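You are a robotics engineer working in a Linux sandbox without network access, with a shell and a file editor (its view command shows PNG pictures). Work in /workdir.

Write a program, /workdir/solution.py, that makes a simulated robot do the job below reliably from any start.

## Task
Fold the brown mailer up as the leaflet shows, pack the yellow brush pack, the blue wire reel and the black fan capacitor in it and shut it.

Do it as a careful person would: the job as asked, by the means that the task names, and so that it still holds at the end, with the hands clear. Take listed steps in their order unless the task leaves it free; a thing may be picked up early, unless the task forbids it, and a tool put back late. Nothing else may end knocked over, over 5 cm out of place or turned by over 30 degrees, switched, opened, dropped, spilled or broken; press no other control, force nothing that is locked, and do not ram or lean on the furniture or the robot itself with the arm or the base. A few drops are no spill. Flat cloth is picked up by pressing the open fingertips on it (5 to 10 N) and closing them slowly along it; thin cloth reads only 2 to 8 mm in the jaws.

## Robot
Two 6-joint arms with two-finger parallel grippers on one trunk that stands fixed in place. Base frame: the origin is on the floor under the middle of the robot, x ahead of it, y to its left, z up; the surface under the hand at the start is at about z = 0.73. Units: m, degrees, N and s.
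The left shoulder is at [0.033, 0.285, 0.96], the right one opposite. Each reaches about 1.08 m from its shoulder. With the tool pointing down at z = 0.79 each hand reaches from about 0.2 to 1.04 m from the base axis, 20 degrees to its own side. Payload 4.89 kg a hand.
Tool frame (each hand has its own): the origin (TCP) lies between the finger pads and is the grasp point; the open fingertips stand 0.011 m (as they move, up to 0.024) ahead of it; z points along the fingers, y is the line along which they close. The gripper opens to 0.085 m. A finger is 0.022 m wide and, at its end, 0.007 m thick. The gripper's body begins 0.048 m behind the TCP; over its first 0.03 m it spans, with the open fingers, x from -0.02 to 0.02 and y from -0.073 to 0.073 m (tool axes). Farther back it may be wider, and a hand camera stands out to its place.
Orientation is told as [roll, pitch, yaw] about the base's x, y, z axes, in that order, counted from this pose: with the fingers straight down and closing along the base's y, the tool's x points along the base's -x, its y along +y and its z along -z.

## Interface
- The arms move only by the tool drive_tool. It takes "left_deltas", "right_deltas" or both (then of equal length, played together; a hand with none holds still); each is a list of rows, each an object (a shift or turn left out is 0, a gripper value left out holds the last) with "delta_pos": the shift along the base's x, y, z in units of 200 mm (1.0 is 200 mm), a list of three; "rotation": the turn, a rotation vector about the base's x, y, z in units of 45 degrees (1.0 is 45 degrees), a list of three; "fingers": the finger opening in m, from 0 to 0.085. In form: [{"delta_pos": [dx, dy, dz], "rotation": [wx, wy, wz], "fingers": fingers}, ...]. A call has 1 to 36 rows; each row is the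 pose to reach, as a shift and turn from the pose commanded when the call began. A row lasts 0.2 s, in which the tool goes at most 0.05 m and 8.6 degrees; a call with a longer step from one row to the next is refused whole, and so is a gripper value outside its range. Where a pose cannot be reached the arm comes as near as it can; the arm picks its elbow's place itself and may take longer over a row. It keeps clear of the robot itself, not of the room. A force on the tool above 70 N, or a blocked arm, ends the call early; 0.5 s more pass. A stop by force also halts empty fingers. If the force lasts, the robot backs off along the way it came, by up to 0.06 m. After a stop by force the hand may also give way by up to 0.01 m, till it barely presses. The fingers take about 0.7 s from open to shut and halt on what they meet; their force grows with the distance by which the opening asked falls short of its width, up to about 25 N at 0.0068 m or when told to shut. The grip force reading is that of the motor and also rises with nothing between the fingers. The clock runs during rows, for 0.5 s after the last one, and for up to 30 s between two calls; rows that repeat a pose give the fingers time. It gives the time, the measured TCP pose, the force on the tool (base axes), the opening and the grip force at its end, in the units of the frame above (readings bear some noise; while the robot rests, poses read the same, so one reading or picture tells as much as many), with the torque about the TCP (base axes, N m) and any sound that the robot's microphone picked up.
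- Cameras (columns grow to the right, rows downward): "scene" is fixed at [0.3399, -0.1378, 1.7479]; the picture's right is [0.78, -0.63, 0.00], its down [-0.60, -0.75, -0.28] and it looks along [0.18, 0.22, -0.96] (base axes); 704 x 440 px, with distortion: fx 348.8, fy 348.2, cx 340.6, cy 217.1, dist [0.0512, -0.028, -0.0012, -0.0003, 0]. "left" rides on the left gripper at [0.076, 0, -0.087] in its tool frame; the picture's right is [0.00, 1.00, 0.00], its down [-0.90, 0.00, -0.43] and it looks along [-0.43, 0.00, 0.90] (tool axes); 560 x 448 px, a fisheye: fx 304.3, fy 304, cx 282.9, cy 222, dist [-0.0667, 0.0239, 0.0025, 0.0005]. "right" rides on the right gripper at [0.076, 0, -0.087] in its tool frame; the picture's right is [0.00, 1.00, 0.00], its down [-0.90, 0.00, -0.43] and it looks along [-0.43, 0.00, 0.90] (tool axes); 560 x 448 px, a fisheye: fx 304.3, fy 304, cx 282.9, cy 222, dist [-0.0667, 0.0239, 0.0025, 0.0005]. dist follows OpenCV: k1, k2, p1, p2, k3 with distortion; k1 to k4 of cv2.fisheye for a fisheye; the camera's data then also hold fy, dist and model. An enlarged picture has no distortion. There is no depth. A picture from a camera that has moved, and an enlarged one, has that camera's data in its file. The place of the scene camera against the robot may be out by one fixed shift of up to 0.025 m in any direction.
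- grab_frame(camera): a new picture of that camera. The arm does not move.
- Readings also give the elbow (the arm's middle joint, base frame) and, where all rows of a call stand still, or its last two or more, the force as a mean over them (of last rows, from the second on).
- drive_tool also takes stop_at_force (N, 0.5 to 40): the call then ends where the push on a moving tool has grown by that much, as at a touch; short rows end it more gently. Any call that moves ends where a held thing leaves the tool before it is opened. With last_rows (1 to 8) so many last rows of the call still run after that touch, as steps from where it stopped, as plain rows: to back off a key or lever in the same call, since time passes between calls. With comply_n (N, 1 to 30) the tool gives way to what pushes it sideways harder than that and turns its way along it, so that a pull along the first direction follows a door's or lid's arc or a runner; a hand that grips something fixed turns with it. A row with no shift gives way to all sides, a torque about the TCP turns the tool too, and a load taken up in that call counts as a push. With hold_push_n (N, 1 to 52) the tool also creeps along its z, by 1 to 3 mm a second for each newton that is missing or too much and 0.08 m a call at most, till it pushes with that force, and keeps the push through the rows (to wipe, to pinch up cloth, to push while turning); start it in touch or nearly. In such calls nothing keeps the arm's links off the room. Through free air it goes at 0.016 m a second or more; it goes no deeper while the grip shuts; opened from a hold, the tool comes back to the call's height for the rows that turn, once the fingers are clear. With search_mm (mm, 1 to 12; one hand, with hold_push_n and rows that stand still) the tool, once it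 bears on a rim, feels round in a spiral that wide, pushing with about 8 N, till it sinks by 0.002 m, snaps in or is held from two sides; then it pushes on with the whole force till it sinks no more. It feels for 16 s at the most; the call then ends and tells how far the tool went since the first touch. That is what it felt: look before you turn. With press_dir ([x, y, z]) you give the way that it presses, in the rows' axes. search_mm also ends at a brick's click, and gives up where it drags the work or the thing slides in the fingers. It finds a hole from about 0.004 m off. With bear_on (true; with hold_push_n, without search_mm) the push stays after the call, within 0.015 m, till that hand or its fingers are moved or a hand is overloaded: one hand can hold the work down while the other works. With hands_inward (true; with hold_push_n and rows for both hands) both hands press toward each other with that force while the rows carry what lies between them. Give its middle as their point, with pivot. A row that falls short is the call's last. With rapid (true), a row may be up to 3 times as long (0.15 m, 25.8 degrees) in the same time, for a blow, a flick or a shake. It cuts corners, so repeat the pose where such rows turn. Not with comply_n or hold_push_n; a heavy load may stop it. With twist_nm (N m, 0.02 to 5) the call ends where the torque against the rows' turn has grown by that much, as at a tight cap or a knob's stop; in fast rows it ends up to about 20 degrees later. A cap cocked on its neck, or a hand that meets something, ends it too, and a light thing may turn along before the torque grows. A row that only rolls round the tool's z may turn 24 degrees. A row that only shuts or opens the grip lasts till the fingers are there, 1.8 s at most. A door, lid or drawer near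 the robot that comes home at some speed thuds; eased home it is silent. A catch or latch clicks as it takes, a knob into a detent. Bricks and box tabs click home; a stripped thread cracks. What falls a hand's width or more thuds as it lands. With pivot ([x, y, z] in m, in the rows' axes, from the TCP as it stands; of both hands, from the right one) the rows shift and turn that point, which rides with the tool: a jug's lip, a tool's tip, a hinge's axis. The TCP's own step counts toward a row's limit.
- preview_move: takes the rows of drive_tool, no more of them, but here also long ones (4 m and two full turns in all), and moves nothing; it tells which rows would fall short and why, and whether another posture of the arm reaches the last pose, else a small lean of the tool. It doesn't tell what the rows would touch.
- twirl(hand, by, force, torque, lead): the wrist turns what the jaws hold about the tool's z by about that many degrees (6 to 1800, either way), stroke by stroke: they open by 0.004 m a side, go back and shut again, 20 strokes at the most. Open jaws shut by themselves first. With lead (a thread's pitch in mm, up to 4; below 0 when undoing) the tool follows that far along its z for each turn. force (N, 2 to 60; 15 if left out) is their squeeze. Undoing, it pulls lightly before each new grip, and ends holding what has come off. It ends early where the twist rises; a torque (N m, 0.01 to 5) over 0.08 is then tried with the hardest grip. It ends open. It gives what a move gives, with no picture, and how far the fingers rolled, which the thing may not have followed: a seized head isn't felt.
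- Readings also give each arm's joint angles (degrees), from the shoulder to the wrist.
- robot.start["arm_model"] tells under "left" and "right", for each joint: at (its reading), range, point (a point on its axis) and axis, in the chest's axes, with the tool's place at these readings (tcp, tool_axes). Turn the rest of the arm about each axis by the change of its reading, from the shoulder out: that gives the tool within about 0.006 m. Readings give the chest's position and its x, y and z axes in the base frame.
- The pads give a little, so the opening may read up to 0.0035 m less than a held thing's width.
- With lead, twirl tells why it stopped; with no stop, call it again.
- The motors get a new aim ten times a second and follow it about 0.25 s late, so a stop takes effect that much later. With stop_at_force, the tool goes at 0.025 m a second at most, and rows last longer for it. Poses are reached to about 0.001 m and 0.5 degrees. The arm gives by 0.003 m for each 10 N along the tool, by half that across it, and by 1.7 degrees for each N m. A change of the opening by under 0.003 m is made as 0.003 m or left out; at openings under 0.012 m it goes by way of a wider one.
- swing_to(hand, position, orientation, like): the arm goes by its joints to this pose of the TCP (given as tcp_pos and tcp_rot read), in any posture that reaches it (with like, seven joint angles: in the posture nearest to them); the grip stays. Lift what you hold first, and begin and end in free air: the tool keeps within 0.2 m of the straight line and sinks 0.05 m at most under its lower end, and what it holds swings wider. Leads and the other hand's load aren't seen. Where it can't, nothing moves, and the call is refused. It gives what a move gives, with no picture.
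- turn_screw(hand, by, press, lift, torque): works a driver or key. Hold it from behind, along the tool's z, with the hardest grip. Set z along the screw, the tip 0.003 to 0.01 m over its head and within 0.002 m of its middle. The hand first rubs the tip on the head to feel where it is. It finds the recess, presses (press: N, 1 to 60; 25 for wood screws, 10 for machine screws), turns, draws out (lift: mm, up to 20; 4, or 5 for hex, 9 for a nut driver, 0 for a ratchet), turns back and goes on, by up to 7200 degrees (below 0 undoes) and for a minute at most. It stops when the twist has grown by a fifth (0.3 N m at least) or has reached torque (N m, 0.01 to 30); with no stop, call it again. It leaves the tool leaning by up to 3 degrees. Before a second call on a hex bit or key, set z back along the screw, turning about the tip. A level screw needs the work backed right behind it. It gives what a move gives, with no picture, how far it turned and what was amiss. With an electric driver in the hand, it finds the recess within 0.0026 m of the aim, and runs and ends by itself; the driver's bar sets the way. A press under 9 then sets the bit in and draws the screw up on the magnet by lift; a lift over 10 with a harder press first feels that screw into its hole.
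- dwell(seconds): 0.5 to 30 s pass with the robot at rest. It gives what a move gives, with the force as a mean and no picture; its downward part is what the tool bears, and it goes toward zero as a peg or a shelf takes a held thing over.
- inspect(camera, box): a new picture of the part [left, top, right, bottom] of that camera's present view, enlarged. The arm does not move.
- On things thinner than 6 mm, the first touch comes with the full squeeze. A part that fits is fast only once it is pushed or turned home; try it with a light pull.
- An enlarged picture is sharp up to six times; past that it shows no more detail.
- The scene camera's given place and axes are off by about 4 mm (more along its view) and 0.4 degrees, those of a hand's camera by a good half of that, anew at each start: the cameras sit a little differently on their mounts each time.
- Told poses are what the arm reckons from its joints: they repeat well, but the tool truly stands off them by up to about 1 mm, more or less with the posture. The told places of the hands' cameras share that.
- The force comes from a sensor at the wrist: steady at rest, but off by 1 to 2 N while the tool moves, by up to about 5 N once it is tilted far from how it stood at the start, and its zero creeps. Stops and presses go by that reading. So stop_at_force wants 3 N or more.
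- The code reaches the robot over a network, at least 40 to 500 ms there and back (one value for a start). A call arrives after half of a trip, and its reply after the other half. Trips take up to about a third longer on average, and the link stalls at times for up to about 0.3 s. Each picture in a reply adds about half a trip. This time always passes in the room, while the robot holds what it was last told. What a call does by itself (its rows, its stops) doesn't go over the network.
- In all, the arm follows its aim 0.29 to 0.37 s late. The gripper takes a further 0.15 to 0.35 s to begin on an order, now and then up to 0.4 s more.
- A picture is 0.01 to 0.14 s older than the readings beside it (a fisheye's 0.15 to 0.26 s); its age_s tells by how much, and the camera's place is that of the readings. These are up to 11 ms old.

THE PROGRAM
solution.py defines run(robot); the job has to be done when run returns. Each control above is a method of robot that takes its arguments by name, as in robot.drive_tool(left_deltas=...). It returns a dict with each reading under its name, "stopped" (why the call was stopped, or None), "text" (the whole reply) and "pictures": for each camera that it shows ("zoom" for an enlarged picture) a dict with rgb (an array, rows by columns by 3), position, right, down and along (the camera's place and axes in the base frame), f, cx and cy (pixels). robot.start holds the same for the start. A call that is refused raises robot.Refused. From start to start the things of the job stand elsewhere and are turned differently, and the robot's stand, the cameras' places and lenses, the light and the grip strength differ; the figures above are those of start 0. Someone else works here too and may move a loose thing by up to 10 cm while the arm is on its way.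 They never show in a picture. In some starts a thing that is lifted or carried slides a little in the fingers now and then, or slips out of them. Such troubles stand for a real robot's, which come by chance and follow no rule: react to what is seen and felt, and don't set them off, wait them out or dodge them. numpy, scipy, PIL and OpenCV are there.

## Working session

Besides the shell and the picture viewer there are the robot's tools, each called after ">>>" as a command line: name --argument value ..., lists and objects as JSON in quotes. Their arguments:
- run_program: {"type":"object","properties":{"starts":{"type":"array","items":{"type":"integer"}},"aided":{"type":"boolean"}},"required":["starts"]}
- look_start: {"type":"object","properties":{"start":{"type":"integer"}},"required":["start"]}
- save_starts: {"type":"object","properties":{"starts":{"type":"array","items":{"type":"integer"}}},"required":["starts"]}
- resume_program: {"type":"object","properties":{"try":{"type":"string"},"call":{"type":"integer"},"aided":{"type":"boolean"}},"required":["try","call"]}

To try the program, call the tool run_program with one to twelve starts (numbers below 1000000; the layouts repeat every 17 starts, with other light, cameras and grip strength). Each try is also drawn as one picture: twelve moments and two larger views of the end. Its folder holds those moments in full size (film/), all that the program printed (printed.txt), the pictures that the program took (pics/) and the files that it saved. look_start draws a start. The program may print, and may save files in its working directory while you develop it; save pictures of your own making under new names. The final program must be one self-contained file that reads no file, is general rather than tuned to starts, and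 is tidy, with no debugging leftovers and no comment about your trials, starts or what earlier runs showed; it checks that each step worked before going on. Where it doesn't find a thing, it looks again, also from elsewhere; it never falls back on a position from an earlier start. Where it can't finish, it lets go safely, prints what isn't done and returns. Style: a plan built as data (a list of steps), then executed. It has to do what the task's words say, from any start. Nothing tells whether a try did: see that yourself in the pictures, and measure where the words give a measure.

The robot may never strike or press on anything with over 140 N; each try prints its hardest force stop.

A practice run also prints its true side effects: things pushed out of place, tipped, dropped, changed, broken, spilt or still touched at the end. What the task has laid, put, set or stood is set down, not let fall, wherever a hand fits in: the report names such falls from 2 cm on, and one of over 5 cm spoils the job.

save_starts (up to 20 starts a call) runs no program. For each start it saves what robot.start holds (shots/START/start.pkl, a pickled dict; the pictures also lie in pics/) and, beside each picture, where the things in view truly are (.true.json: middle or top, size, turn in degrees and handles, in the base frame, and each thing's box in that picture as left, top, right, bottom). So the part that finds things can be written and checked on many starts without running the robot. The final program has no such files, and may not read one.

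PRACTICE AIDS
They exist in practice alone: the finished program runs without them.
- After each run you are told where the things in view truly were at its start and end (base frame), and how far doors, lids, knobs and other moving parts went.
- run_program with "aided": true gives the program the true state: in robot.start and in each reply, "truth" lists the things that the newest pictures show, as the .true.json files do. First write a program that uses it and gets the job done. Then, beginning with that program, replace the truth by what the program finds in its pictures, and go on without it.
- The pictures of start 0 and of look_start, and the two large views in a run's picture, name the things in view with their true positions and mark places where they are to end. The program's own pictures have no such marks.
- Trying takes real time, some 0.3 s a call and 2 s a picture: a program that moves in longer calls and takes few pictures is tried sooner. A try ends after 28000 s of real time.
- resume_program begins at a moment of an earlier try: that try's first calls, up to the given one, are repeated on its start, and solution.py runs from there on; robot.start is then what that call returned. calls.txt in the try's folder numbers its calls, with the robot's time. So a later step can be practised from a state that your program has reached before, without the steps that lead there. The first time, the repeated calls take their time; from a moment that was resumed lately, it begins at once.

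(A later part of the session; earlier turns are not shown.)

>>> run_program --starts '[110,111,112,113,114,115,116,117]' --aided true

```text
start 110: the program ran to its end; ended at 626 s after 274 calls; force stops 1, the hardest at 70 N; side effects: sp pack on the floor; picture: runs/037_start110/film.png
truly, at the start (base frame, m): brown mailer middle [0.588, 0.027, 0.731], turned -49.0 degrees; yellow brush pack middle [0.529, -0.34, 0.738], turned 104.0 degrees; brown mailer inside top [0.591, 0.03, 0.733], turned -49.0 degrees; blue wire reel middle [0.651, -0.346, 0.738], turned -122.0 degrees; black fan capacitor middle [0.563, 0.289, 0.738], turned 34.0 degrees; brown mailer left back ear middle [0.578, 0.189, 0.731], turned to 0.0 degrees (shut 90.0, open 0.0); brown mailer left lid wing middle [0.66, 0.249, 0.731], turned to 0.0 degrees (shut 90.0, open 0.0); brown mailer back wall middle [0.664, 0.094, 0.731], turned to -0.0 degrees (shut 90.0, open 0.0); brown mailer left outer wall middle [0.496, 0.132, 0.731], turned to 0.0 degrees (shut 90.0, open 0.0); brown mailer lid middle [0.738, 0.159, 0.731], turned to 0.0 degrees (shut 90.0, open 0.0); brown mailer left wall top middle [0.47, 0.162, 0.731], turned to 0.0 degrees (shut 90.0, open 0.0); brown mailer left inner wall middle [0.444, 0.192, 0.731], turned to 0.0 degrees (shut 90.0, open 0.0); brown mailer tuck flap middle [0.81, 0.221, 0.731], turned to -0.0 degrees (shut 90.0, open 0.0); brown mailer left front ear middle [0.429, 0.059, 0.731], turned to -0.0 degrees (shut 90.0, open 0.0); brown mailer right back ear middle [0.748, -0.004, 0.731], turned to 0.0 degrees (shut 90.0, open 0.0); brown mailer right lid wing middle [0.818, 0.069, 0.731], turned to 0.0 degrees (shut 90.0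, open 0.0)
truly, at the end (base frame, m): brown mailer middle [0.541, -0.61, 0.731], turned -83.0 degrees; yellow brush pack middle [0.568, -0.692, 0.008], turned 52.0 degrees; brown mailer inside top [0.545, -0.609, 0.733], turned -83.0 degrees; blue wire reel middle [0.651, -0.346, 0.738], turned -122.0 degrees; black fan capacitor middle [0.563, 0.289, 0.738], turned 34.0 degrees; brown mailer tuck flap middle [0.589, -0.604, 0.961], turned to 1.0 degrees (shut 90.0, open 0.0); brown mailer left lid wing middle [0.584, -0.484, 0.867], turned to 0.0 degrees (shut 90.0, open 0.0); brown mailer lid middle [0.599, -0.602, 0.867], turned to 5.0 degrees (shut 90.0, open 0.0); brown mailer left front ear middle [0.492, -0.51, 0.767], turned to 79.8 degrees (shut 90.0, open 0.0); brown mailer front wall middle [0.477, -0.618, 0.768], turned to 88.4 degrees (shut 90.0, open 0.0); brown mailer right lid wing middle [0.613, -0.721, 0.867], turned to 0.5 degrees (shut 90.0, open 0.0); brown mailer left inner wall middle [0.516, -0.401, 0.776], turned to -1.2 degrees (shut 90.0, open 0.0); brown mailer right wall top middle [0.554, -0.709, 0.804], turned to 93.5 degrees (shut 90.0, open 0.0); brown mailer left back ear middle [0.564, -0.506, 0.767], turned to 89.6 degrees (shut 90.0, open 0.0); brown mailer left wall top middle [0.52, -0.437, 0.762], turned to -1.3 degrees (shut 90.0, open 0.0); brown mailer left outer wall middle [0.525, -0.474, 0.746], turned to 23.5 degrees (shut 90.0, open 0.0)
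truly, parts that move: brown mailer left back ear turns from 90 (shut) to 0 (open) degrees: 0 at the start, -3.6 to 153.8 on the way, 89.6 at the end; brown mailer left lid wing turns from 90 (shut) to 0 (open) degrees: 0 at the start, 0 to 0 on the way, 0 at the end; brown mailer back wall turns from 90 (shut) to 0 (open) degrees: -0 at the start, -1 to 90.4 on the way, 90.3 at the end; brown mailer left outer wall turns from 90 (shut) to 0 (open) degrees: 0 at the start, -0.1 to 90.3 on the way, 23.5 at the end; brown mailer lid turns from 90 (shut) to 0 (open) degrees: 0 at the start, 0 to 17.6 on the way, 5 at the end; brown mailer left wall top turns from 90 (shut) to 0 (open) degrees: 0 at the start, -1.5 to 8.4 on the way, -1.3 at the end; brown mailer left inner wall turns from 90 (shut) to 0 (open) degrees: 0 at the start, -1.3 to 7.1 on the way, -1.2 at the end; brown mailer tuck flap turns from 90 (shut) to 0 (open) degrees: -0 at the start, -0 to 1.4 on the way, 1 at the end
roll down the left inner wall: a move did not reach its end (stopped in row 2 (left hand): the force on the tool passed its limit at 70 N (the readings are from after the stop); the commanded pose is now the measured one)
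roll down the left inner wall: the left outer wall rests at 30 degrees
roll down the left inner wall: the left outer wall rests at 29 degrees
roll down the left inner wall: the left outer wall rests at 27 degrees
Not done: roll down the left inner wall; slide the box back from the table's edge; pack the yellow brush pack; pack the blue wire reel; pack the black fan capacitor; fold the right wing; fold the left wing; fold the tuck; shut the lid

start 111: the program ran to its end; ended at 835 s after 331 calls; force stops 0; side effects: none; picture: runs/037_start111/film.png
truly, at the start (base frame, m): brown mailer middle [0.672, 0.057, 0.731], turned -121.0 degrees; yellow brush pack middle [0.614, -0.311, 0.738], turned 55.0 degrees; brown mailer inside top [0.676, 0.055, 0.733], turned -121.0 degrees; blue wire reel middle [0.79, -0.274, 0.738], turned 4.0 degrees; black fan capacitor middle [0.682, 0.325, 0.738], turned 142.0 degrees; brown mailer left front ear middle [0.654, 0.218, 0.731], turned to -0.0 degrees (shut 90.0, open 0.0); brown mailer right lid wing middle [0.782, -0.149, 0.731], turned to 0.0 degrees (shut 90.0, open 0.0); brown mailer left wall top middle [0.765, 0.211, 0.731], turned to 0.0 degrees (shut 90.0, open 0.0); brown mailer left outer wall middle [0.744, 0.177, 0.731], turned to 0.0 degrees (shut 90.0, open 0.0); brown mailer left inner wall middle [0.785, 0.244, 0.731], turned to 0.0 degrees (shut 90.0, open 0.0); brown mailer right back ear middle [0.691, -0.105, 0.731], turned to 0.0 degrees (shut 90.0, open 0.0); brown mailer front wall middle [0.586, 0.108, 0.731], turned to 0.0 degrees (shut 90.0, open 0.0); brown mailer right inner wall middle [0.559, -0.131, 0.731], turned to 0.0 degrees (shut 90.0, open 0.0); brown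 mailer right wall top middle [0.579, -0.098, 0.731], turned to 0.0 degrees (shut 90.0, open 0.0); brown mailer left back ear middle [0.824, 0.116, 0.731], turned to 0.0 degrees (shut 90.0, open 0.0); brown mailer right outer wall middle [0.6, -0.063, 0.731], turned to 0.0 degrees (shut 90.0, open 0.0)
truly, at the end (base frame, m): brown mailer right wall top middle [0.611, -0.102, 0.804], turned to 94.0 degrees (shut 90.0, open 0.0); brown mailer left wall top middle [0.613, 0.099, 0.804], turned to 92.1 degrees (shut 90.0, open 0.0); brown mailer lid middle [0.612, -0.001, 0.803], turned to 90.6 degrees (shut 90.0, open 0.0); brown mailer right lid wing middle [0.612, -0.091, 0.775], turned to 94.7 degrees (shut 90.0, open 0.0); brown mailer left lid wing middle [0.614, 0.089, 0.775], turned to 93.9 degrees (shut 90.0, open 0.0); brown mailer right outer wall middle [0.611, -0.105, 0.768], turned to 89.6 degrees (shut 90.0, open 0.0); brown mailer left outer wall middle [0.613, 0.102, 0.768], turned to 89.6 degrees (shut 90.0, open 0.0); brown mailer right inner wall middle [0.612, -0.098, 0.768], turned to 85.4 degrees (shut 90.0, open 0.0); brown mailer left inner wall middle [0.613, 0.095, 0.768], turned to 87.3 degrees (shut 90.0, open 0.0); brown mailer front wall middle [0.548, -0.001, 0.768], turned to 89.3 degrees (shut 90.0, open 0.0); brown mailer back wall middle [0.676, -0.002, 0.768], turned to 91.0 degrees (shut 90.0, open 0.0)
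truly, parts that move: brown mailer left front ear turns from 90 (shut) to 0 (open) degrees: -0 at the start, -23.5 to 154.3 on the way, 89.6 at the end; brown mailer right lid wing turns from 90 (shut) to 0 (open) degrees: 0 at the start, -0.1 to 161.8 on the way, 94.7 at the end; brown mailer left wall top turns from 90 (shut) to 0 (open) degrees: 0 at the start, -0.7 to 99.7 on the way, 92.1 at the end; brown mailer left outer wall turns from 90 (shut) to 0 (open) degrees: 0 at the start, -0.1 to 90.3 on the way, 89.6 at the end; brown mailer left inner wall turns from 90 (shut) to 0 (open) degrees: 0 at the start, 0 to 108.9 on the way, 87.3 at the end; brown mailer right back ear turns from 90 (shut) to 0 (open) degrees: 0 at the start, -1.1 to 153.6 on the way, 89.6 at the end; brown mailer front wall turns from 90 (shut) to 0 (open) degrees: 0 at the start, -4.9 to 145.1 on the way, 89.3 at the end; brown mailer right inner wall turns from 90 (shut) to 0 (open) degrees: 0 at the start, -0.1 to 109.1 on the way, 85.4 at the end
pack the yellow brush pack: the yellow brush pack is not in the fingers
pack the yellow brush pack: the yellow brush pack is not in the box
Done.

start 112: the program ran to its end; ended at 724 s after 313 calls; force stops 0; side effects: none; picture: runs/037_start112/film.png
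truly, at the start (base frame, m): brown mailer middle [0.639, 0.03, 0.731], turned -58.0 degrees; yellow brush pack middle [0.553, -0.37, 0.738], turned 121.0 degrees; brown mailer inside top [0.642, 0.032, 0.733], turned -58.0 degrees; blue wire reel middle [0.683, -0.349, 0.738], turned -57.0 degrees; black fan capacitor middle [0.612, 0.301, 0.738], turned -101.0 degrees; brown mailer left back ear middle [0.655, 0.192, 0.731], turned to 0.0 degrees (shut 90.0, open 0.0); brown mailer left lid wing middle [0.745, 0.237, 0.731], turned to 0.0 degrees (shut 90.0, open 0.0); brown mailer back wall middle [0.724, 0.083, 0.731], turned to -0.0 degrees (shut 90.0, open 0.0); brown mailer left outer wall middle [0.565, 0.149, 0.731], turned to 0.0 degrees (shut 90.0, open 0.0); brown mailer lid middle [0.808, 0.136, 0.731], turned to -0.0 degrees (shut 90.0, open 0.0); brown mailer left wall top middle [0.544, 0.182, 0.731], turned to 0.0 degrees (shut 90.0, open 0.0); brown mailer left inner wall middle [0.523, 0.216, 0.731], turned to 0.0 degrees (shut 90.0, open 0.0); brown mailer tuck flap middle [0.889, 0.186, 0.731], turned to -0.0 degrees (shut 90.0, open 0.0); brown mailer left front ear middle [0.487, 0.087, 0.731], turned to -0.0 degrees (shut 90.0, open 0.0); brown mailer right back ear middle [0.791, -0.027, 0.731], turned to 0.0 degrees (shut 90.0, open 0.0); brown mailer right lid wing middle [0.872, 0.035, 0.731], turned to 0.0 degrees (shut 90.0, open 0.0)
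truly, at the end (base frame, m): brown mailer right wall top middle [0.573, -0.1, 0.804], turned to 91.2 degrees (shut 90.0, open 0.0); brown mailer left wall top middle [0.576, 0.101, 0.804], turned to 92.7 degrees (shut 90.0, open 0.0); brown mailer lid middle [0.575, 0.0, 0.802], turned to 90.9 degrees (shut 90.0, open 0.0); brown mailer right lid wing middle [0.574, -0.089, 0.775], turned to 95.0 degrees (shut 90.0, open 0.0); brown mailer left lid wing middle [0.577, 0.09, 0.775], turned to 95.7 degrees (shut 90.0, open 0.0); brown mailer right outer wall middle [0.573, -0.103, 0.768], turned to 89.6 degrees (shut 90.0, open 0.0); brown mailer right inner wall middle [0.573, -0.096, 0.768], turned to 88.2 degrees (shut 90.0, open 0.0); brown mailer left outer wall middle [0.577, 0.104, 0.768], turned to 89.6 degrees (shut 90.0, open 0.0); brown mailer left inner wall middle [0.576, 0.097, 0.768], turned to 86.7 degrees (shut 90.0, open 0.0); brown mailer front wall middle [0.51, 0.002, 0.768], turned to 89.3 degrees (shut 90.0, open 0.0); brown mailer back wall middle [0.638, -0.001, 0.768], turned to 91.0 degrees (shut 90.0, open 0.0)
truly, parts that move: brown mailer left back ear turns from 90 (shut) to 0 (open) degrees: 0 at the start, -3.9 to 156.8 on the way, 89.6 at the end; brown mailer left lid wing turns from 90 (shut) to 0 (open) degrees: 0 at the start, 0 to 163.2 on the way, 95.7 at the end; brown mailer back wall turns from 90 (shut) to 0 (open) degrees: -0 at the start, -1 to 91 on the way, 91 at the end; brown mailer left outer wall turns from 90 (shut) to 0 (open) degrees: 0 at the start, -0.1 to 90.4 on the way, 89.6 at the end; brown mailer lid turns from 90 (shut) to 0 (open) degrees: -0 at the start, -6.7 to 90.9 on the way, 90.9 at the end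; brown mailer left wall top turns from 90 (shut) to 0 (open) degrees: 0 at the start, -0.4 to 99.8 on the way, 92.7 at the end; brown mailer left inner wall turns from 90 (shut) to 0 (open) degrees: 0 at the start, 0 to 108.6 on the way, 86.7 at the end; brown mailer tuck flap turns from 90 (shut) to 0 (open) degrees: -0 at the start, -0.1 to 112 on the way, 88.7 at the end
Done.

start 113: the program ran to its end; ended at 688 s after 288 calls; force stops 0; side effects: none; picture: runs/037_start113/film.png
truly, at the start (base frame, m): brown mailer middle [0.701, -0.071, 0.731], turned -100.0 degrees; yellow brush pack middle [0.733, -0.365, 0.738], turned -115.0 degrees; brown mailer inside top [0.705, -0.071, 0.733], turned -100.0 degrees; blue wire reel middle [0.822, -0.321, 0.738], turned 150.0 degrees; black fan capacitor middle [0.707, 0.337, 0.738], turned 116.0 degrees; brown mailer right inner wall middle [0.664, -0.287, 0.731], turned to 0.0 degrees (shut 90.0, open 0.0); brown mailer right wall top middle [0.67, -0.248, 0.731], turned to 0.0 degrees (shut 90.0, open 0.0); brown mailer left front ear middle [0.625, 0.073, 0.731], turned to -0.0 degrees (shut 90.0, open 0.0); brown mailer right front ear middle [0.581, -0.181, 0.731], turned to -0.0 degrees (shut 90.0, open 0.0); brown mailer right outer wall middle [0.677, -0.209, 0.731], turned to 0.0 degrees (shut 90.0, open 0.0); brown mailer left wall top middle [0.732, 0.106, 0.731], turned to 0.0 degrees (shut 90.0, open 0.0); brown mailer left outer wall middle [0.725, 0.067, 0.731], turned to 0.0 degrees (shut 90.0, open 0.0); brown mailer left inner wall middle [0.739, 0.145, 0.731], turned to 0.0 degrees (shut 90.0, open 0.0); brown mailer front wall middle [0.602, -0.054, 0.731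], turned to 0.0 degrees (shut 90.0, open 0.0); brown mailer right back ear middle [0.777, -0.215, 0.731], turned to 0.0 degrees (shut 90.0, open 0.0); brown mailer left back ear middle [0.821, 0.039, 0.731], turned to 0.0 degrees (shut 90.0, open 0.0)
truly, at the end (base frame, m): brown mailer right wall top middle [0.627, -0.1, 0.804], turned to 93.7 degrees (shut 90.0, open 0.0); brown mailer left wall top middle [0.629, 0.101, 0.804], turned to 92.3 degrees (shut 90.0, open 0.0); brown mailer lid middle [0.628, 0.001, 0.803], turned to 90.4 degrees (shut 90.0, open 0.0); brown mailer right lid wing middle [0.628, -0.089, 0.776], turned to 95.9 degrees (shut 90.0, open 0.0); brown mailer left lid wing middle [0.629, 0.09, 0.776], turned to 95.5 degrees (shut 90.0, open 0.0); brown mailer right outer wall middle [0.627, -0.103, 0.768], turned to 89.6 degrees (shut 90.0, open 0.0); brown mailer left outer wall middle [0.629, 0.104, 0.768], turned to 89.6 degrees (shut 90.0, open 0.0); brown mailer right inner wall middle [0.627, -0.096, 0.768], turned to 85.7 degrees (shut 90.0, open 0.0); brown mailer left inner wall middle [0.629, 0.097, 0.768], turned to 87.2 degrees (shut 90.0, open 0.0); brown mailer tuck flap middle [0.567, 0.001, 0.768], turned to 89.3 degrees (shut 90.0, open 0.0); brown mailer front wall middle [0.564, 0.001, 0.768], turned to 89.3 degrees (shut 90.0, open 0.0); brown mailer back wall middle [0.691, 0.0, 0.768], turned to 91.0 degrees (shut 90.0, open 0.0)
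truly, parts that move: brown mailer right inner wall turns from 90 (shut) to 0 (open) degrees: 0 at the start, 0 to 109 on the way, 85.7 at the end; brown mailer right wall top turns from 90 (shut) to 0 (open) degrees: 0 at the start, 0 to 99.3 on the way, 93.7 at the end; brown mailer left front ear turns from 90 (shut) to 0 (open) degrees: -0 at the start, -27.9 to 153.6 on the way, 89.6 at the end; brown mailer right front ear turns from 90 (shut) to 0 (open) degrees: -0 at the start, -27.9 to 153.9 on the way, 89.6 at the end; brown mailer right outer wall turns from 90 (shut) to 0 (open) degrees: 0 at the start, -0.5 to 90.4 on the way, 89.6 at the end; brown mailer left wall top turns from 90 (shut) to 0 (open) degrees: 0 at the start, -0.5 to 99.8 on the way, 92.3 at the end; brown mailer left outer wall turns from 90 (shut) to 0 (open) degrees: 0 at the start, -0.1 to 90.3 on the way, 89.6 at the end; brown mailer left inner wall turns from 90 (shut) to 0 (open) degrees: 0 at the start, 0 to 108.5 on the way, 87.2 at the end
Done.

start 114: the program ran to its end; ended at 704 s after 308 calls; force stops 0; side effects: none; picture: runs/037_start114/film.png
truly, at the start (base frame, m): brown mailer middle [0.596, -0.042, 0.731], turned -74.0 degrees; yellow brush pack middle [0.544, -0.396, 0.738], turned 166.0 degrees; brown mailer inside top [0.6, -0.041, 0.733], turned -74.0 degrees; blue wire reel middle [0.695, -0.379, 0.738], turned 114.0 degrees; black fan capacitor middle [0.575, 0.333, 0.738], turned 114.0 degrees; brown mailer left inner wall middle [0.535, 0.169, 0.731], turned to 0.0 degrees (shut 90.0, open 0.0); brown mailer left wall top middle [0.546, 0.131, 0.731], turned to 0.0 degrees (shut 90.0, open 0.0); brown mailer left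 back ear middle [0.655, 0.109, 0.731], turned to 0.0 degrees (shut 90.0, open 0.0); brown mailer left outer wall middle [0.557, 0.093, 0.731], turned to 0.0 degrees (shut 90.0, open 0.0); brown mailer right front ear middle [0.536, -0.193, 0.731], turned to -0.0 degrees (shut 90.0, open 0.0); brown mailer left lid wing middle [0.755, 0.128, 0.731], turned to 0.0 degrees (shut 90.0, open 0.0); brown mailer right wall top middle [0.646, -0.215, 0.731], turned to 0.0 degrees (shut 90.0, open 0.0); brown mailer right outer wall middle [0.635, -0.176, 0.731], turned to 0.0 degrees (shut 90.0, open 0.0); brown mailer right inner wall middle [0.657, -0.252, 0.731], turned to 0.0 degrees (shut 90.0, open 0.0); brown mailer left front ear middle [0.465, 0.054, 0.731], turned to -0.0 degrees (shut 90.0, open 0.0); brown mailer front wall middle [0.5, -0.07, 0.731], turned to 0.0 degrees (shut 90.0, open 0.0)
truly, at the end (base frame, m): brown mailer middle [0.518, 0.001, 0.731], turned -90.0 degrees; brown mailer right wall top middle [0.518, -0.099, 0.804], turned to 92.0 degrees (shut 90.0, open 0.0); brown mailer left wall top middle [0.519, 0.101, 0.804], turned to 92.4 degrees (shut 90.0, open 0.0); brown mailer lid middle [0.519, 0.001, 0.803], turned to 90.7 degrees (shut 90.0, open 0.0); brown mailer right lid wing middle [0.518, -0.088, 0.775], turned to 95.7 degrees (shut 90.0, open 0.0); brown mailer left lid wing middle [0.52, 0.091, 0.775], turned to 93.8 degrees (shut 90.0, open 0.0); brown mailer right outer wall middle [0.518, -0.103, 0.768], turned to 89.6 degrees (shut 90.0, open 0.0); brown mailer right inner wall middle [0.518, -0.095, 0.768], turned to 87.4 degrees (shut 90.0, open 0.0); brown mailer left outer wall middle [0.519, 0.105, 0.768], turned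 to 89.6 degrees (shut 90.0, open 0.0); brown mailer left inner wall middle [0.519, 0.097, 0.768], turned to 87.0 degrees (shut 90.0, open 0.0); brown mailer front wall middle [0.454, 0.001, 0.768], turned to 89.3 degrees (shut 90.0, open 0.0)
truly, parts that move: brown mailer left inner wall turns from 90 (shut) to 0 (open) degrees: 0 at the start, 0 to 108.4 on the way, 87 at the end; brown mailer left wall top turns from 90 (shut) to 0 (open) degrees: 0 at the start, -0.5 to 99.8 on the way, 92.4 at the end; brown mailer left back ear turns from 90 (shut) to 0 (open) degrees: 0 at the start, -3.4 to 153.4 on the way, 89.6 at the end; brown mailer left outer wall turns from 90 (shut) to 0 (open) degrees: 0 at the start, -0.1 to 90.4 on the way, 89.6 at the end; brown mailer right front ear turns from 90 (shut) to 0 (open) degrees: -0 at the start, -27.9 to 154.9 on the way, 89.6 at the end; brown mailer left lid wing turns from 90 (shut) to 0 (open) degrees: 0 at the start, 0 to 160.1 on the way, 93.8 at the end; brown mailer right wall top turns from 90 (shut) to 0 (open) degrees: 0 at the start, 0 to 99.1 on the way, 92 at the end; brown mailer right outer wall turns from 90 (shut) to 0 (open) degrees: 0 at the start, -0.8 to 90.4 on the way, 89.6 at the end
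pack the black fan capacitor: the black fan capacitor is not in the fingers
pack the black fan capacitor: the black fan capacitor is not in the box
Done.

start 115: the program ran to its end; ended at 729 s after 326 calls; force stops 0; side effects: none; picture: runs/037_start115/film.png
truly, at the start (base frame, m): brown mailer middle [0.702, 0.02, 0.731], turned -121.0 degrees; yellow brush pack middle [0.625, -0.351, 0.738], turned 98.0 degrees; brown mailer inside top [0.706, 0.018, 0.733], turned -121.0 degrees; blue wire reel middle [0.789, -0.322, 0.738], turned -100.0 degrees; black fan capacitor middle [0.7, 0.34, 0.738], turned -21.0 degrees; brown mailer left front ear middle [0.684, 0.182, 0.731], turned to -0.0 degrees (shut 90.0, open 0.0); brown mailer left wall top middle [0.796, 0.174, 0.731], turned to 0.0 degrees (shut 90.0, open 0.0); brown mailer left outer wall middle [0.775, 0.14, 0.731], turned to 0.0 degrees (shut 90.0, open 0.0); brown mailer left inner wall middle [0.816, 0.208, 0.731], turned to 0.0 degrees (shut 90.0, open 0.0); brown mailer front wall middle [0.616, 0.073, 0.731], turned to 0.0 degrees (shut 90.0, open 0.0); brown mailer left back ear middle [0.854, 0.079, 0.731], turned to 0.0 degrees (shut 90.0, open 0.0); brown mailer right inner wall middle [0.588, -0.167, 0.731], turned to 0.0 degrees (shut 90.0, open 0.0); brown mailer back wall middle [0.788, -0.032, 0.731], turned to -0.0 degrees (shut 90.0, open 0.0); brown mailer right front ear middle [0.55, -0.038, 0.731], turned to -0.0 degrees (shut 90.0, open 0.0); brown mailer right wall top middle [0.609, -0.133, 0.731], turned to 0.0 degrees (shut 90.0, open 0.0); brown mailer right back ear middle [0.72, -0.141, 0.731], turned to 0.0 degrees (shut 90.0, open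 0.0)
truly, at the end (base frame, m): brown mailer middle [0.61, 0.0, 0.731], turned -91.0 degrees; brown mailer right wall top middle [0.608, -0.101, 0.804], turned to 93.7 degrees (shut 90.0, open 0.0); brown mailer left wall top middle [0.611, 0.1, 0.804], turned to 91.7 degrees (shut 90.0, open 0.0); brown mailer lid middle [0.61, 0.0, 0.803], turned to 90.3 degrees (shut 90.0, open 0.0); brown mailer right lid wing middle [0.608, -0.09, 0.776], turned to 94.7 degrees (shut 90.0, open 0.0); brown mailer left lid wing middle [0.612, 0.09, 0.776], turned to 93.3 degrees (shut 90.0, open 0.0); brown mailer right outer wall middle [0.608, -0.104, 0.768], turned to 89.6 degrees (shut 90.0, open 0.0); brown mailer right inner wall middle [0.608, -0.097, 0.768], turned to 85.7 degrees (shut 90.0, open 0.0); brown mailer left outer wall middle [0.612, 0.103, 0.768], turned to 89.6 degrees (shut 90.0, open 0.0); brown mailer left inner wall middle [0.611, 0.096, 0.768], turned to 87.7 degrees (shut 90.0, open 0.0); brown mailer tuck flap middle [0.548, 0.001, 0.768], turned to 89.4 degrees (shut 90.0, open 0.0); brown mailer front wall middle [0.545, 0.001, 0.768], turned to 89.3 degrees (shut 90.0, open 0.0); brown mailer back wall middle [0.673, -0.002, 0.768], turned to 91.0 degrees (shut 90.0, open 0.0)
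truly, parts that move: brown mailer left front ear turns from 90 (shut) to 0 (open) degrees: -0 at the start, -27.9 to 154.1 on the way, 89.6 at the end; brown mailer left wall top turns from 90 (shut) to 0 (open) degrees: 0 at the start, -0.4 to 99 on the way, 91.7 at the end; brown mailer left outer wall turns from 90 (shut) to 0 (open) degrees: 0 at the start, -0.3 to 90.3 on the way, 89.6 at the end; brown mailer left inner wall turns from 90 (shut) to 0 (open) degrees: 0 at the start, 0 to 108.3 on the way, 87.7 at the end; brown mailer front wall turns from 90 (shut) to 0 (open) degrees: 0 at the start, -5 to 147 on the way, 89.3 at the end; brown mailer left back ear turns from 90 (shut) to 0 (open) degrees: 0 at the start, -3.6 to 155.1 on the way, 89.6 at the end; brown mailer right inner wall turns from 90 (shut) to 0 (open) degrees: 0 at the start, -0.1 to 108.7 on the way, 85.7 at the end; brown mailer back wall turns from 90 (shut) to 0 (open) degrees: -0 at the start, -1.1 to 91 on the way, 91 at the end
pack the black fan capacitor: the black fan capacitor is not in the fingers
pack the black fan capacitor: the black fan capacitor is not in the box
Done.

start 116: the program ran to its end; ended at 665 s after 286 calls; force stops 0; side effects: none; picture: runs/037_start116/film.png
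truly, at the start (base frame, m): brown mailer middle [0.655, 0.059, 0.731], turned -85.0 degrees; yellow brush pack middle [0.659, -0.249, 0.738], turned 83.0 degrees; brown mailer inside top [0.659, 0.059, 0.733], turned -85.0 degrees; blue wire reel middle [0.796, -0.278, 0.738], turned 99.0 degrees; black fan capacitor middle [0.713, 0.433, 0.738], turned 18.0 degrees; brown mailer right front ear middle [0.569, -0.079, 0.731], turned to -0.0 degrees (shut 90.0, open 0.0); brown mailer right inner wall middle [0.676, -0.159, 0.731], turned to 0.0 degrees (shut 90.0, open 0.0); brown mailer right wall top middle [0.673, -0.12, 0.731], turned to 0.0 degrees (shut 90.0, open 0.0); brown mailer right outer wall middle [0.669, -0.081, 0.731], turned to 0.0 degrees (shut 90.0, open 0.0); brown mailer front wall middle [0.556, 0.049, 0.731], turned to 0.0 degrees (shut 90.0, open 0.0); brown mailer right back ear middle [0.766, -0.06, 0.731], turned to 0.0 degrees (shut 90.0, open 0.0); brown mailer left inner wall middle [0.634, 0.277, 0.731], turned to 0.0 degrees (shut 90.0, open 0.0); brown mailer left front ear middle [0.544, 0.178, 0.731], turned to -0.0 degrees (shut 90.0, open 0.0); brown mailer left wall top middle [0.638, 0.238, 0.731], turned to 0.0 degrees (shut 90.0, open 0.0); brown mailer left outer wall middle [0.642, 0.198, 0.731], turned to 0.0 degrees (shut 90.0, open 0.0); brown mailer back wall middle [0.756, 0.068, 0.731], turned to -0.0 degrees (shut 90.0, open 0.0)
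truly, at the end (base frame, m): brown mailer right wall top middle [0.611, -0.057, 0.804], turned to 91.3 degrees (shut 90.0, open 0.0); brown mailer left wall top middle [0.612, 0.143, 0.804], turned to 93.4 degrees (shut 90.0, open 0.0); brown mailer lid middle [0.612, 0.043, 0.802], turned to 90.9 degrees (shut 90.0, open 0.0); brown mailer right lid wing middle [0.612, -0.047, 0.775], turned to 93.9 degrees (shut 90.0, open 0.0); brown mailer left lid wing middle [0.613, 0.133, 0.775], turned to 95.5 degrees (shut 90.0, open 0.0); brown mailer right outer wall middle [0.611, -0.06, 0.768], turned to 89.6 degrees (shut 90.0, open 0.0); brown mailer right inner wall middle [0.611, -0.053, 0.768], turned to 88.1 degrees (shut 90.0, open 0.0); brown mailer left outer wall middle [0.612, 0.147, 0.768], turned to 89.6 degrees (shut 90.0, open 0.0); brown mailer left inner wall middle [0.612, 0.14, 0.768], turned to 86.0 degrees (shut 90.0, open 0.0); brown mailer front wall middle [0.547, 0.044, 0.768], turned to 89.3 degrees (shut 90.0, open 0.0); brown mailer back wall middle [0.675, 0.043, 0.768], turned to 91.0 degrees (shut 90.0, open 0.0)
truly, parts that move: brown mailer right front ear turns from 90 (shut) to 0 (open) degrees: -0 at the start, -25.8 to 154.9 on the way, 89.6 at the end; brown mailer right inner wall turns from 90 (shut) to 0 (open) degrees: 0 at the start, 0 to 109.2 on the way, 88.1 at the end; brown mailer right wall top turns from 90 (shut) to 0 (open) degrees: 0 at the start, 0 to 98.6 on the way, 91.3 at the end; brown mailer right outer wall turns from 90 (shut) to 0 (open) degrees: 0 at the start, -0.3 to 90.4 on the way, 89.6 at the end; brown mailer front wall turns from 90 (shut) to 0 (open) degrees: 0 at the start, -4.7 to 145.9 on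 the way, 89.3 at the end; brown mailer right back ear turns from 90 (shut) to 0 (open) degrees: 0 at the start, -1.1 to 152.8 on the way, 89.6 at the end; brown mailer left inner wall turns from 90 (shut) to 0 (open) degrees: 0 at the start, 0 to 108.3 on the way, 86 at the end; brown mailer left front ear turns from 90 (shut) to 0 (open) degrees: -0 at the start, -25.8 to 155.4 on the way, 89.6 at the end
Done.

start 117: the program ran to its end; ended at 708 s after 319 calls; force stops 1, the hardest at 70 N; side effects: sp pack on the floor; picture: runs/037_start117/film.png
truly, at the start (base frame, m): brown mailer middle [0.581, 0.076, 0.731], turned -31.0 degrees; yellow brush pack middle [0.492, -0.347, 0.738], turned -32.0 degrees; brown mailer inside top [0.583, 0.08, 0.733], turned -31.0 degrees; blue wire reel middle [0.628, -0.331, 0.738], turned -161.0 degrees; black fan capacitor middle [0.506, 0.389, 0.738], turned 47.0 degrees; brown mailer right front ear middle [0.64, -0.075, 0.731], turned to -0.0 degrees (shut 90.0, open 0.0); brown mailer left lid wing middle [0.581, 0.309, 0.731], turned to 0.0 degrees (shut 90.0, open 0.0); brown mailer lid middle [0.683, 0.248, 0.731], turned to 0.0 degrees (shut 90.0, open 0.0); brown mailer tuck flap middle [0.732, 0.329, 0.731], turned to -0.0 degrees (shut 90.0, open 0.0); brown mailer left back ear middle [0.521, 0.228, 0.731], turned to 0.0 degrees (shut 90.0, open 0.0); brown mailer front wall middle [0.529, -0.009, 0.731], turned to 0.0 degrees (shut 90.0, open 0.0); brown mailer back wall middle [0.632, 0.163, 0.731], turned to -0.0 degrees (shut 90.0, open 0.0); brown mailer right wall top middle [0.735, -0.016, 0.731], turned to 0.0 degrees (shut 90.0, open 0.0); brown mailer right outer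 wall middle [0.701, 0.004, 0.731], turned to 0.0 degrees (shut 90.0, open 0.0); brown mailer right inner wall middle [0.768, -0.036, 0.731], turned to 0.0 degrees (shut 90.0, open 0.0); brown mailer right lid wing middle [0.786, 0.186, 0.731], turned to 0.0 degrees (shut 90.0, open 0.0)
truly, at the end (base frame, m): brown mailer middle [0.371, -0.782, 0.096], turned 44.0 degrees; yellow brush pack middle [0.523, -0.636, 0.008], turned -124.0 degrees; brown mailer inside top [0.373, -0.784, 0.099], turned 44.0 degrees; blue wire reel middle [0.628, -0.331, 0.738], turned -161.0 degrees; black fan capacitor middle [0.506, 0.389, 0.738], turned 47.0 degrees
truly, parts that move: brown mailer right front ear turns from 90 (shut) to 0 (open) degrees: -0 at the start, -27.9 to 156.3 on the way, 89.6 at the end; brown mailer left lid wing turns from 90 (shut) to 0 (open) degrees: 0 at the start, -0.4 to 0.1 on the way, -0.4 at the end; brown mailer lid turns from 90 (shut) to 0 (open) degrees: 0 at the start, 0 to 17.5 on the way, 4.5 at the end; brown mailer tuck flap turns from 90 (shut) to 0 (open) degrees: -0 at the start, -0 to 1.4 on the way, 0.6 at the end; brown mailer left back ear turns from 90 (shut) to 0 (open) degrees: 0 at the start, -3.5 to 153 on the way, 88.9 at the end; brown mailer front wall turns from 90 (shut) to 0 (open) degrees: 0 at the start, -4.8 to 147.1 on the way, 88.3 at the end; brown mailer back wall turns from 90 (shut) to 0 (open) degrees: -0 at the start, -1 to 91 on the way, 90.7 at the end; brown mailer right wall top turns from 90 (shut) to 0 (open) degrees: 0 at the start, 0 to 99.5 on the way, 93.4 at the end
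roll down the right inner wall: a move did not reach its end (stopped in row 6 (left hand): the force on the tool passed its limit at 70 N (the readings are from after the stop); the commanded pose is now the measured one)
roll down the right inner wall: the tabs did not click into their slots
roll down the left inner wall: the left outer wall rests at 26 degrees
roll down the left inner wall: the left outer wall rests at 26 degrees
roll down the left inner wall: the mailer is not to be seen
Not done: roll down the left inner wall; slide the box back from the table's edge; pack the yellow brush pack; pack the blue wire reel; pack the black fan capacitor; fold the right wing; fold the left wing; fold the tuck; shut the lid
```

```bash
cd /workdir; for r in 037_start110 037_start117; do echo == $r; grep -n "RAISE THE RIGHT OUTER" -A38 runs/$r/log.txt | grep -v taken | cut -c1-200; done
```

```text
== 037_start110
60:390 #163 RAISE THE RIGHT OUTER WALL: rt=1 ri=1 | 479 2 -88  
61-      ~ 0.92 0 
63-408 #172 back wall held 25 1.2: B=87 | 479 2 -88 L[0 -3 13] R[-1 -1 2] 
64-414 #173 pushed: lbe=93 rt=72 ri=11 | 479 2 -88 L[0 -3 13] R[1 -2 5] 
65-416 #174 rolled: rt=99 ri=13 | 479 2 -88 L[0 -2 13] R[-1 -1 4] 
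66-420 #176 rolled: ri=47 | 479 3 -88 L[0 -3 13] 
67-    ! stopped in row 7 (right hand): the held thing left the tool
68-427 #179 squeezed tip[99.1  1.1 10.5] w9.6: lo=40 rt=72 ri=109 | 480 4 -89 L[1 -3 12] R[-3 3 3] 
69-    ! stopped in row 10 (right hand): the held thing left the tool
70-435 #183 palm 20 tip[99.4  1.1 15.8] w9.6: rt=81 ri=99 | 481 4 -88 L[1 -1 10] R[2 -1 22] 
71-    ! heard: click, click
72-437 #184 latched:  | 481 4 -88 L[0 -2 10] 
73-449 #190 seated tip[97.2 -9.8 75.6] w0.0: B=90 rt=93 ri=88 | 481 4 -88 R[0 -7 26] 
74-453 #194 ROLL DOWN THE RIGHT INNER WALL:  | 481 4 -88  
75-      ~ 0.88 0 
77-473 #200 pushed: lbe=90 lo=54 ri=86 | 488 -104 -86  
78-475 #201 rolled: lo=42 | 491 -139 -86  
79-477 #202 rolled: lo=37 | 492 -152 -86  
80-482 #204 squeezed tip[-99.9   0.    9.1] w0.0: lfe=84 lo=31 lt=-1 li=-1 | 495 -203 -86  
81-roll down the left inner wall: a move did not reach its end (stopped in row 2 (left hand): the force on the tool passed its limit at 70 N (the readings are from after the stop); the commanded pose 
82-490 #208 TROUBLE:  | 495 -203 -86  
83-    ! stops so far: 1, the hardest at 70 N / stopped in row 2 (left hand): the force on the tool passed its limit at 70 N (the readings are from after the stop)
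84-499 #214 ROLL DOWN THE LEFT INNER WALL:  | 495 -203 -86  
85-      ~ 0.83 1 y+1.5
87-roll down the left inner wall: the left outer wall rests at 30 degrees
88-499 #214 TROUBLE:  | 495 -203 -86  
89-522 #221 pushed: lfe=88 lo=59 lt=1 li=1 | 506 -300 -84  
90-    ! stops so far: 1, the hardest at 70 N
91-524 #222 rolled: lo=44 | 511 -344 -84  
92-    ! stops so far: 1, the hardest at 70 N
93-526 #223 rolled: lo=37 | 513 -359 -84  
94-    ! stops so far: 1, the hardest at 70 N
95-532 #225 squeezed tip[-99.6  -0.2   9.5] w0.0: lfe=81 lo=26 lt=-1 li=-1 | 515 -408 -85  
96-    ! stops so far: 1, the hardest at 70 N
97-540 #230 palm 20 tip[-100.2   -0.3    3.1] w0.0:  | 515 -408 -85 L[-4 -1 14] 
98-    ! stops so far: 1, the hardest at 70 N
== 037_start117
63:408 #177 RAISE THE RIGHT OUTER WALL: F=88 rt=1 ri=1 | 431 0 -87  
64-      ~ 0.87 0 lw-4.0
66-426 #186 back wall held 24 1.2: B=86 | 432 -1 -87 L[-4 -2 11] R[-1 2 -2] 
67-432 #187 pushed: lbe=92 rt=72 ri=10 | 431 0 -88 L[-2 -1 10] 
68-434 #188 rolled: rt=99 ri=14 | 431 1 -88 L[-2 -1 10] 
69-436 #189 rolled: ri=48 | 431 1 -88 L[-3 -1 10] R[-2 0 2] 
70-roll down the right inner wall: a move did not reach its end (stopped in row 6 (left hand): the force on the tool passed its limit at 70 N (the readings are from after the stop); the commanded pose
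71-440 #191 TROUBLE: rfe=90 rt=76 ri=96 | 431 4 -88 L[-2 1 7] R[3 -1 2] 
72-    ! stops so far: 1, the hardest at 70 N / stopped in row 6 (left hand): the force on the tool passed its limit at 70 N (the readings are from after the stop)
73-449 #197 ROLL DOWN THE RIGHT INNER WALL: lid=3 | 433 4 -87  
74-      ~ 0.85 0 lw-4.0 ro+3.6
76-roll down the right inner wall: the tabs did not click into their slots
77-449 #197 TROUBLE:  | 433 4 -87  
78-462 #203 back wall held 4 2.2: B=88 rt=56 | 433 4 -88 L[-4 -1 10] R[-2 1 -3] 
79-    ! stops so far: 1, the hardest at 70 N
80-468 #204 pushed: ri=56 | 433 4 -88 L[-4 -1 10] R[0 1 -2] 
81-    ! stops so far: 1, the hardest at 70 N
82-470 #205 rolled: ro=88 rt=63 ri=60 | 433 5 -88 L[-1 -1 8] 
83-    ! stops so far: 1, the hardest at 70 N
84-472 #206 rolled: lbe=94 rt=77 ri=74 | 433 6 -89 L[-3 0 8] 
85-    ! stops so far: 1, the hardest at 70 N
86-478 #208 squeezed tip[97.7  1.8 10.4] w9.6: ro=90 rt=71 ri=109 | 434 7 -88 L[-1 0 8] R[-5 4 0] 
87-    ! stops so far: 1, the hardest at 70 N
88-485 #212 palm 20 tip[98.7  0.4 15.5] w9.6: rt=81 ri=99 | 435 6 -88 L[-1 0 7] R[-1 -1 18] 
89-    ! heard: click, click / stops so far: 1, the hardest at 70 N
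90-487 #213 latched:  | 435 6 -88 L[-1 0 7] 
91-    ! stops so far: 1, the hardest at 70 N
92-500 #219 seated tip[96.4 -8.5 75.7] w0.0: B=91 rt=93 ri=88 | 436 6 -88 R[0 -5 26] 
93-    ! stops so far: 1, the hardest at 70 N
94-505 #223 ROLL DOWN THE RIGHT INNER WALL:  | 436 5 -88  
95-      ~ 0.80 0 lw-4.0
97-525 #230 pushed: lbe=90 lo=55 ri=86 | 444 -99 -86  
98-    ! stops so far: 1, the hardest at 70 N
99-527 #231 rolled: lo=42 | 448 -137 -86  
100-    ! stops so far: 1, the hardest at 70 N
101-530 #232 rolled: lo=37 | 450 -151 -86  
```

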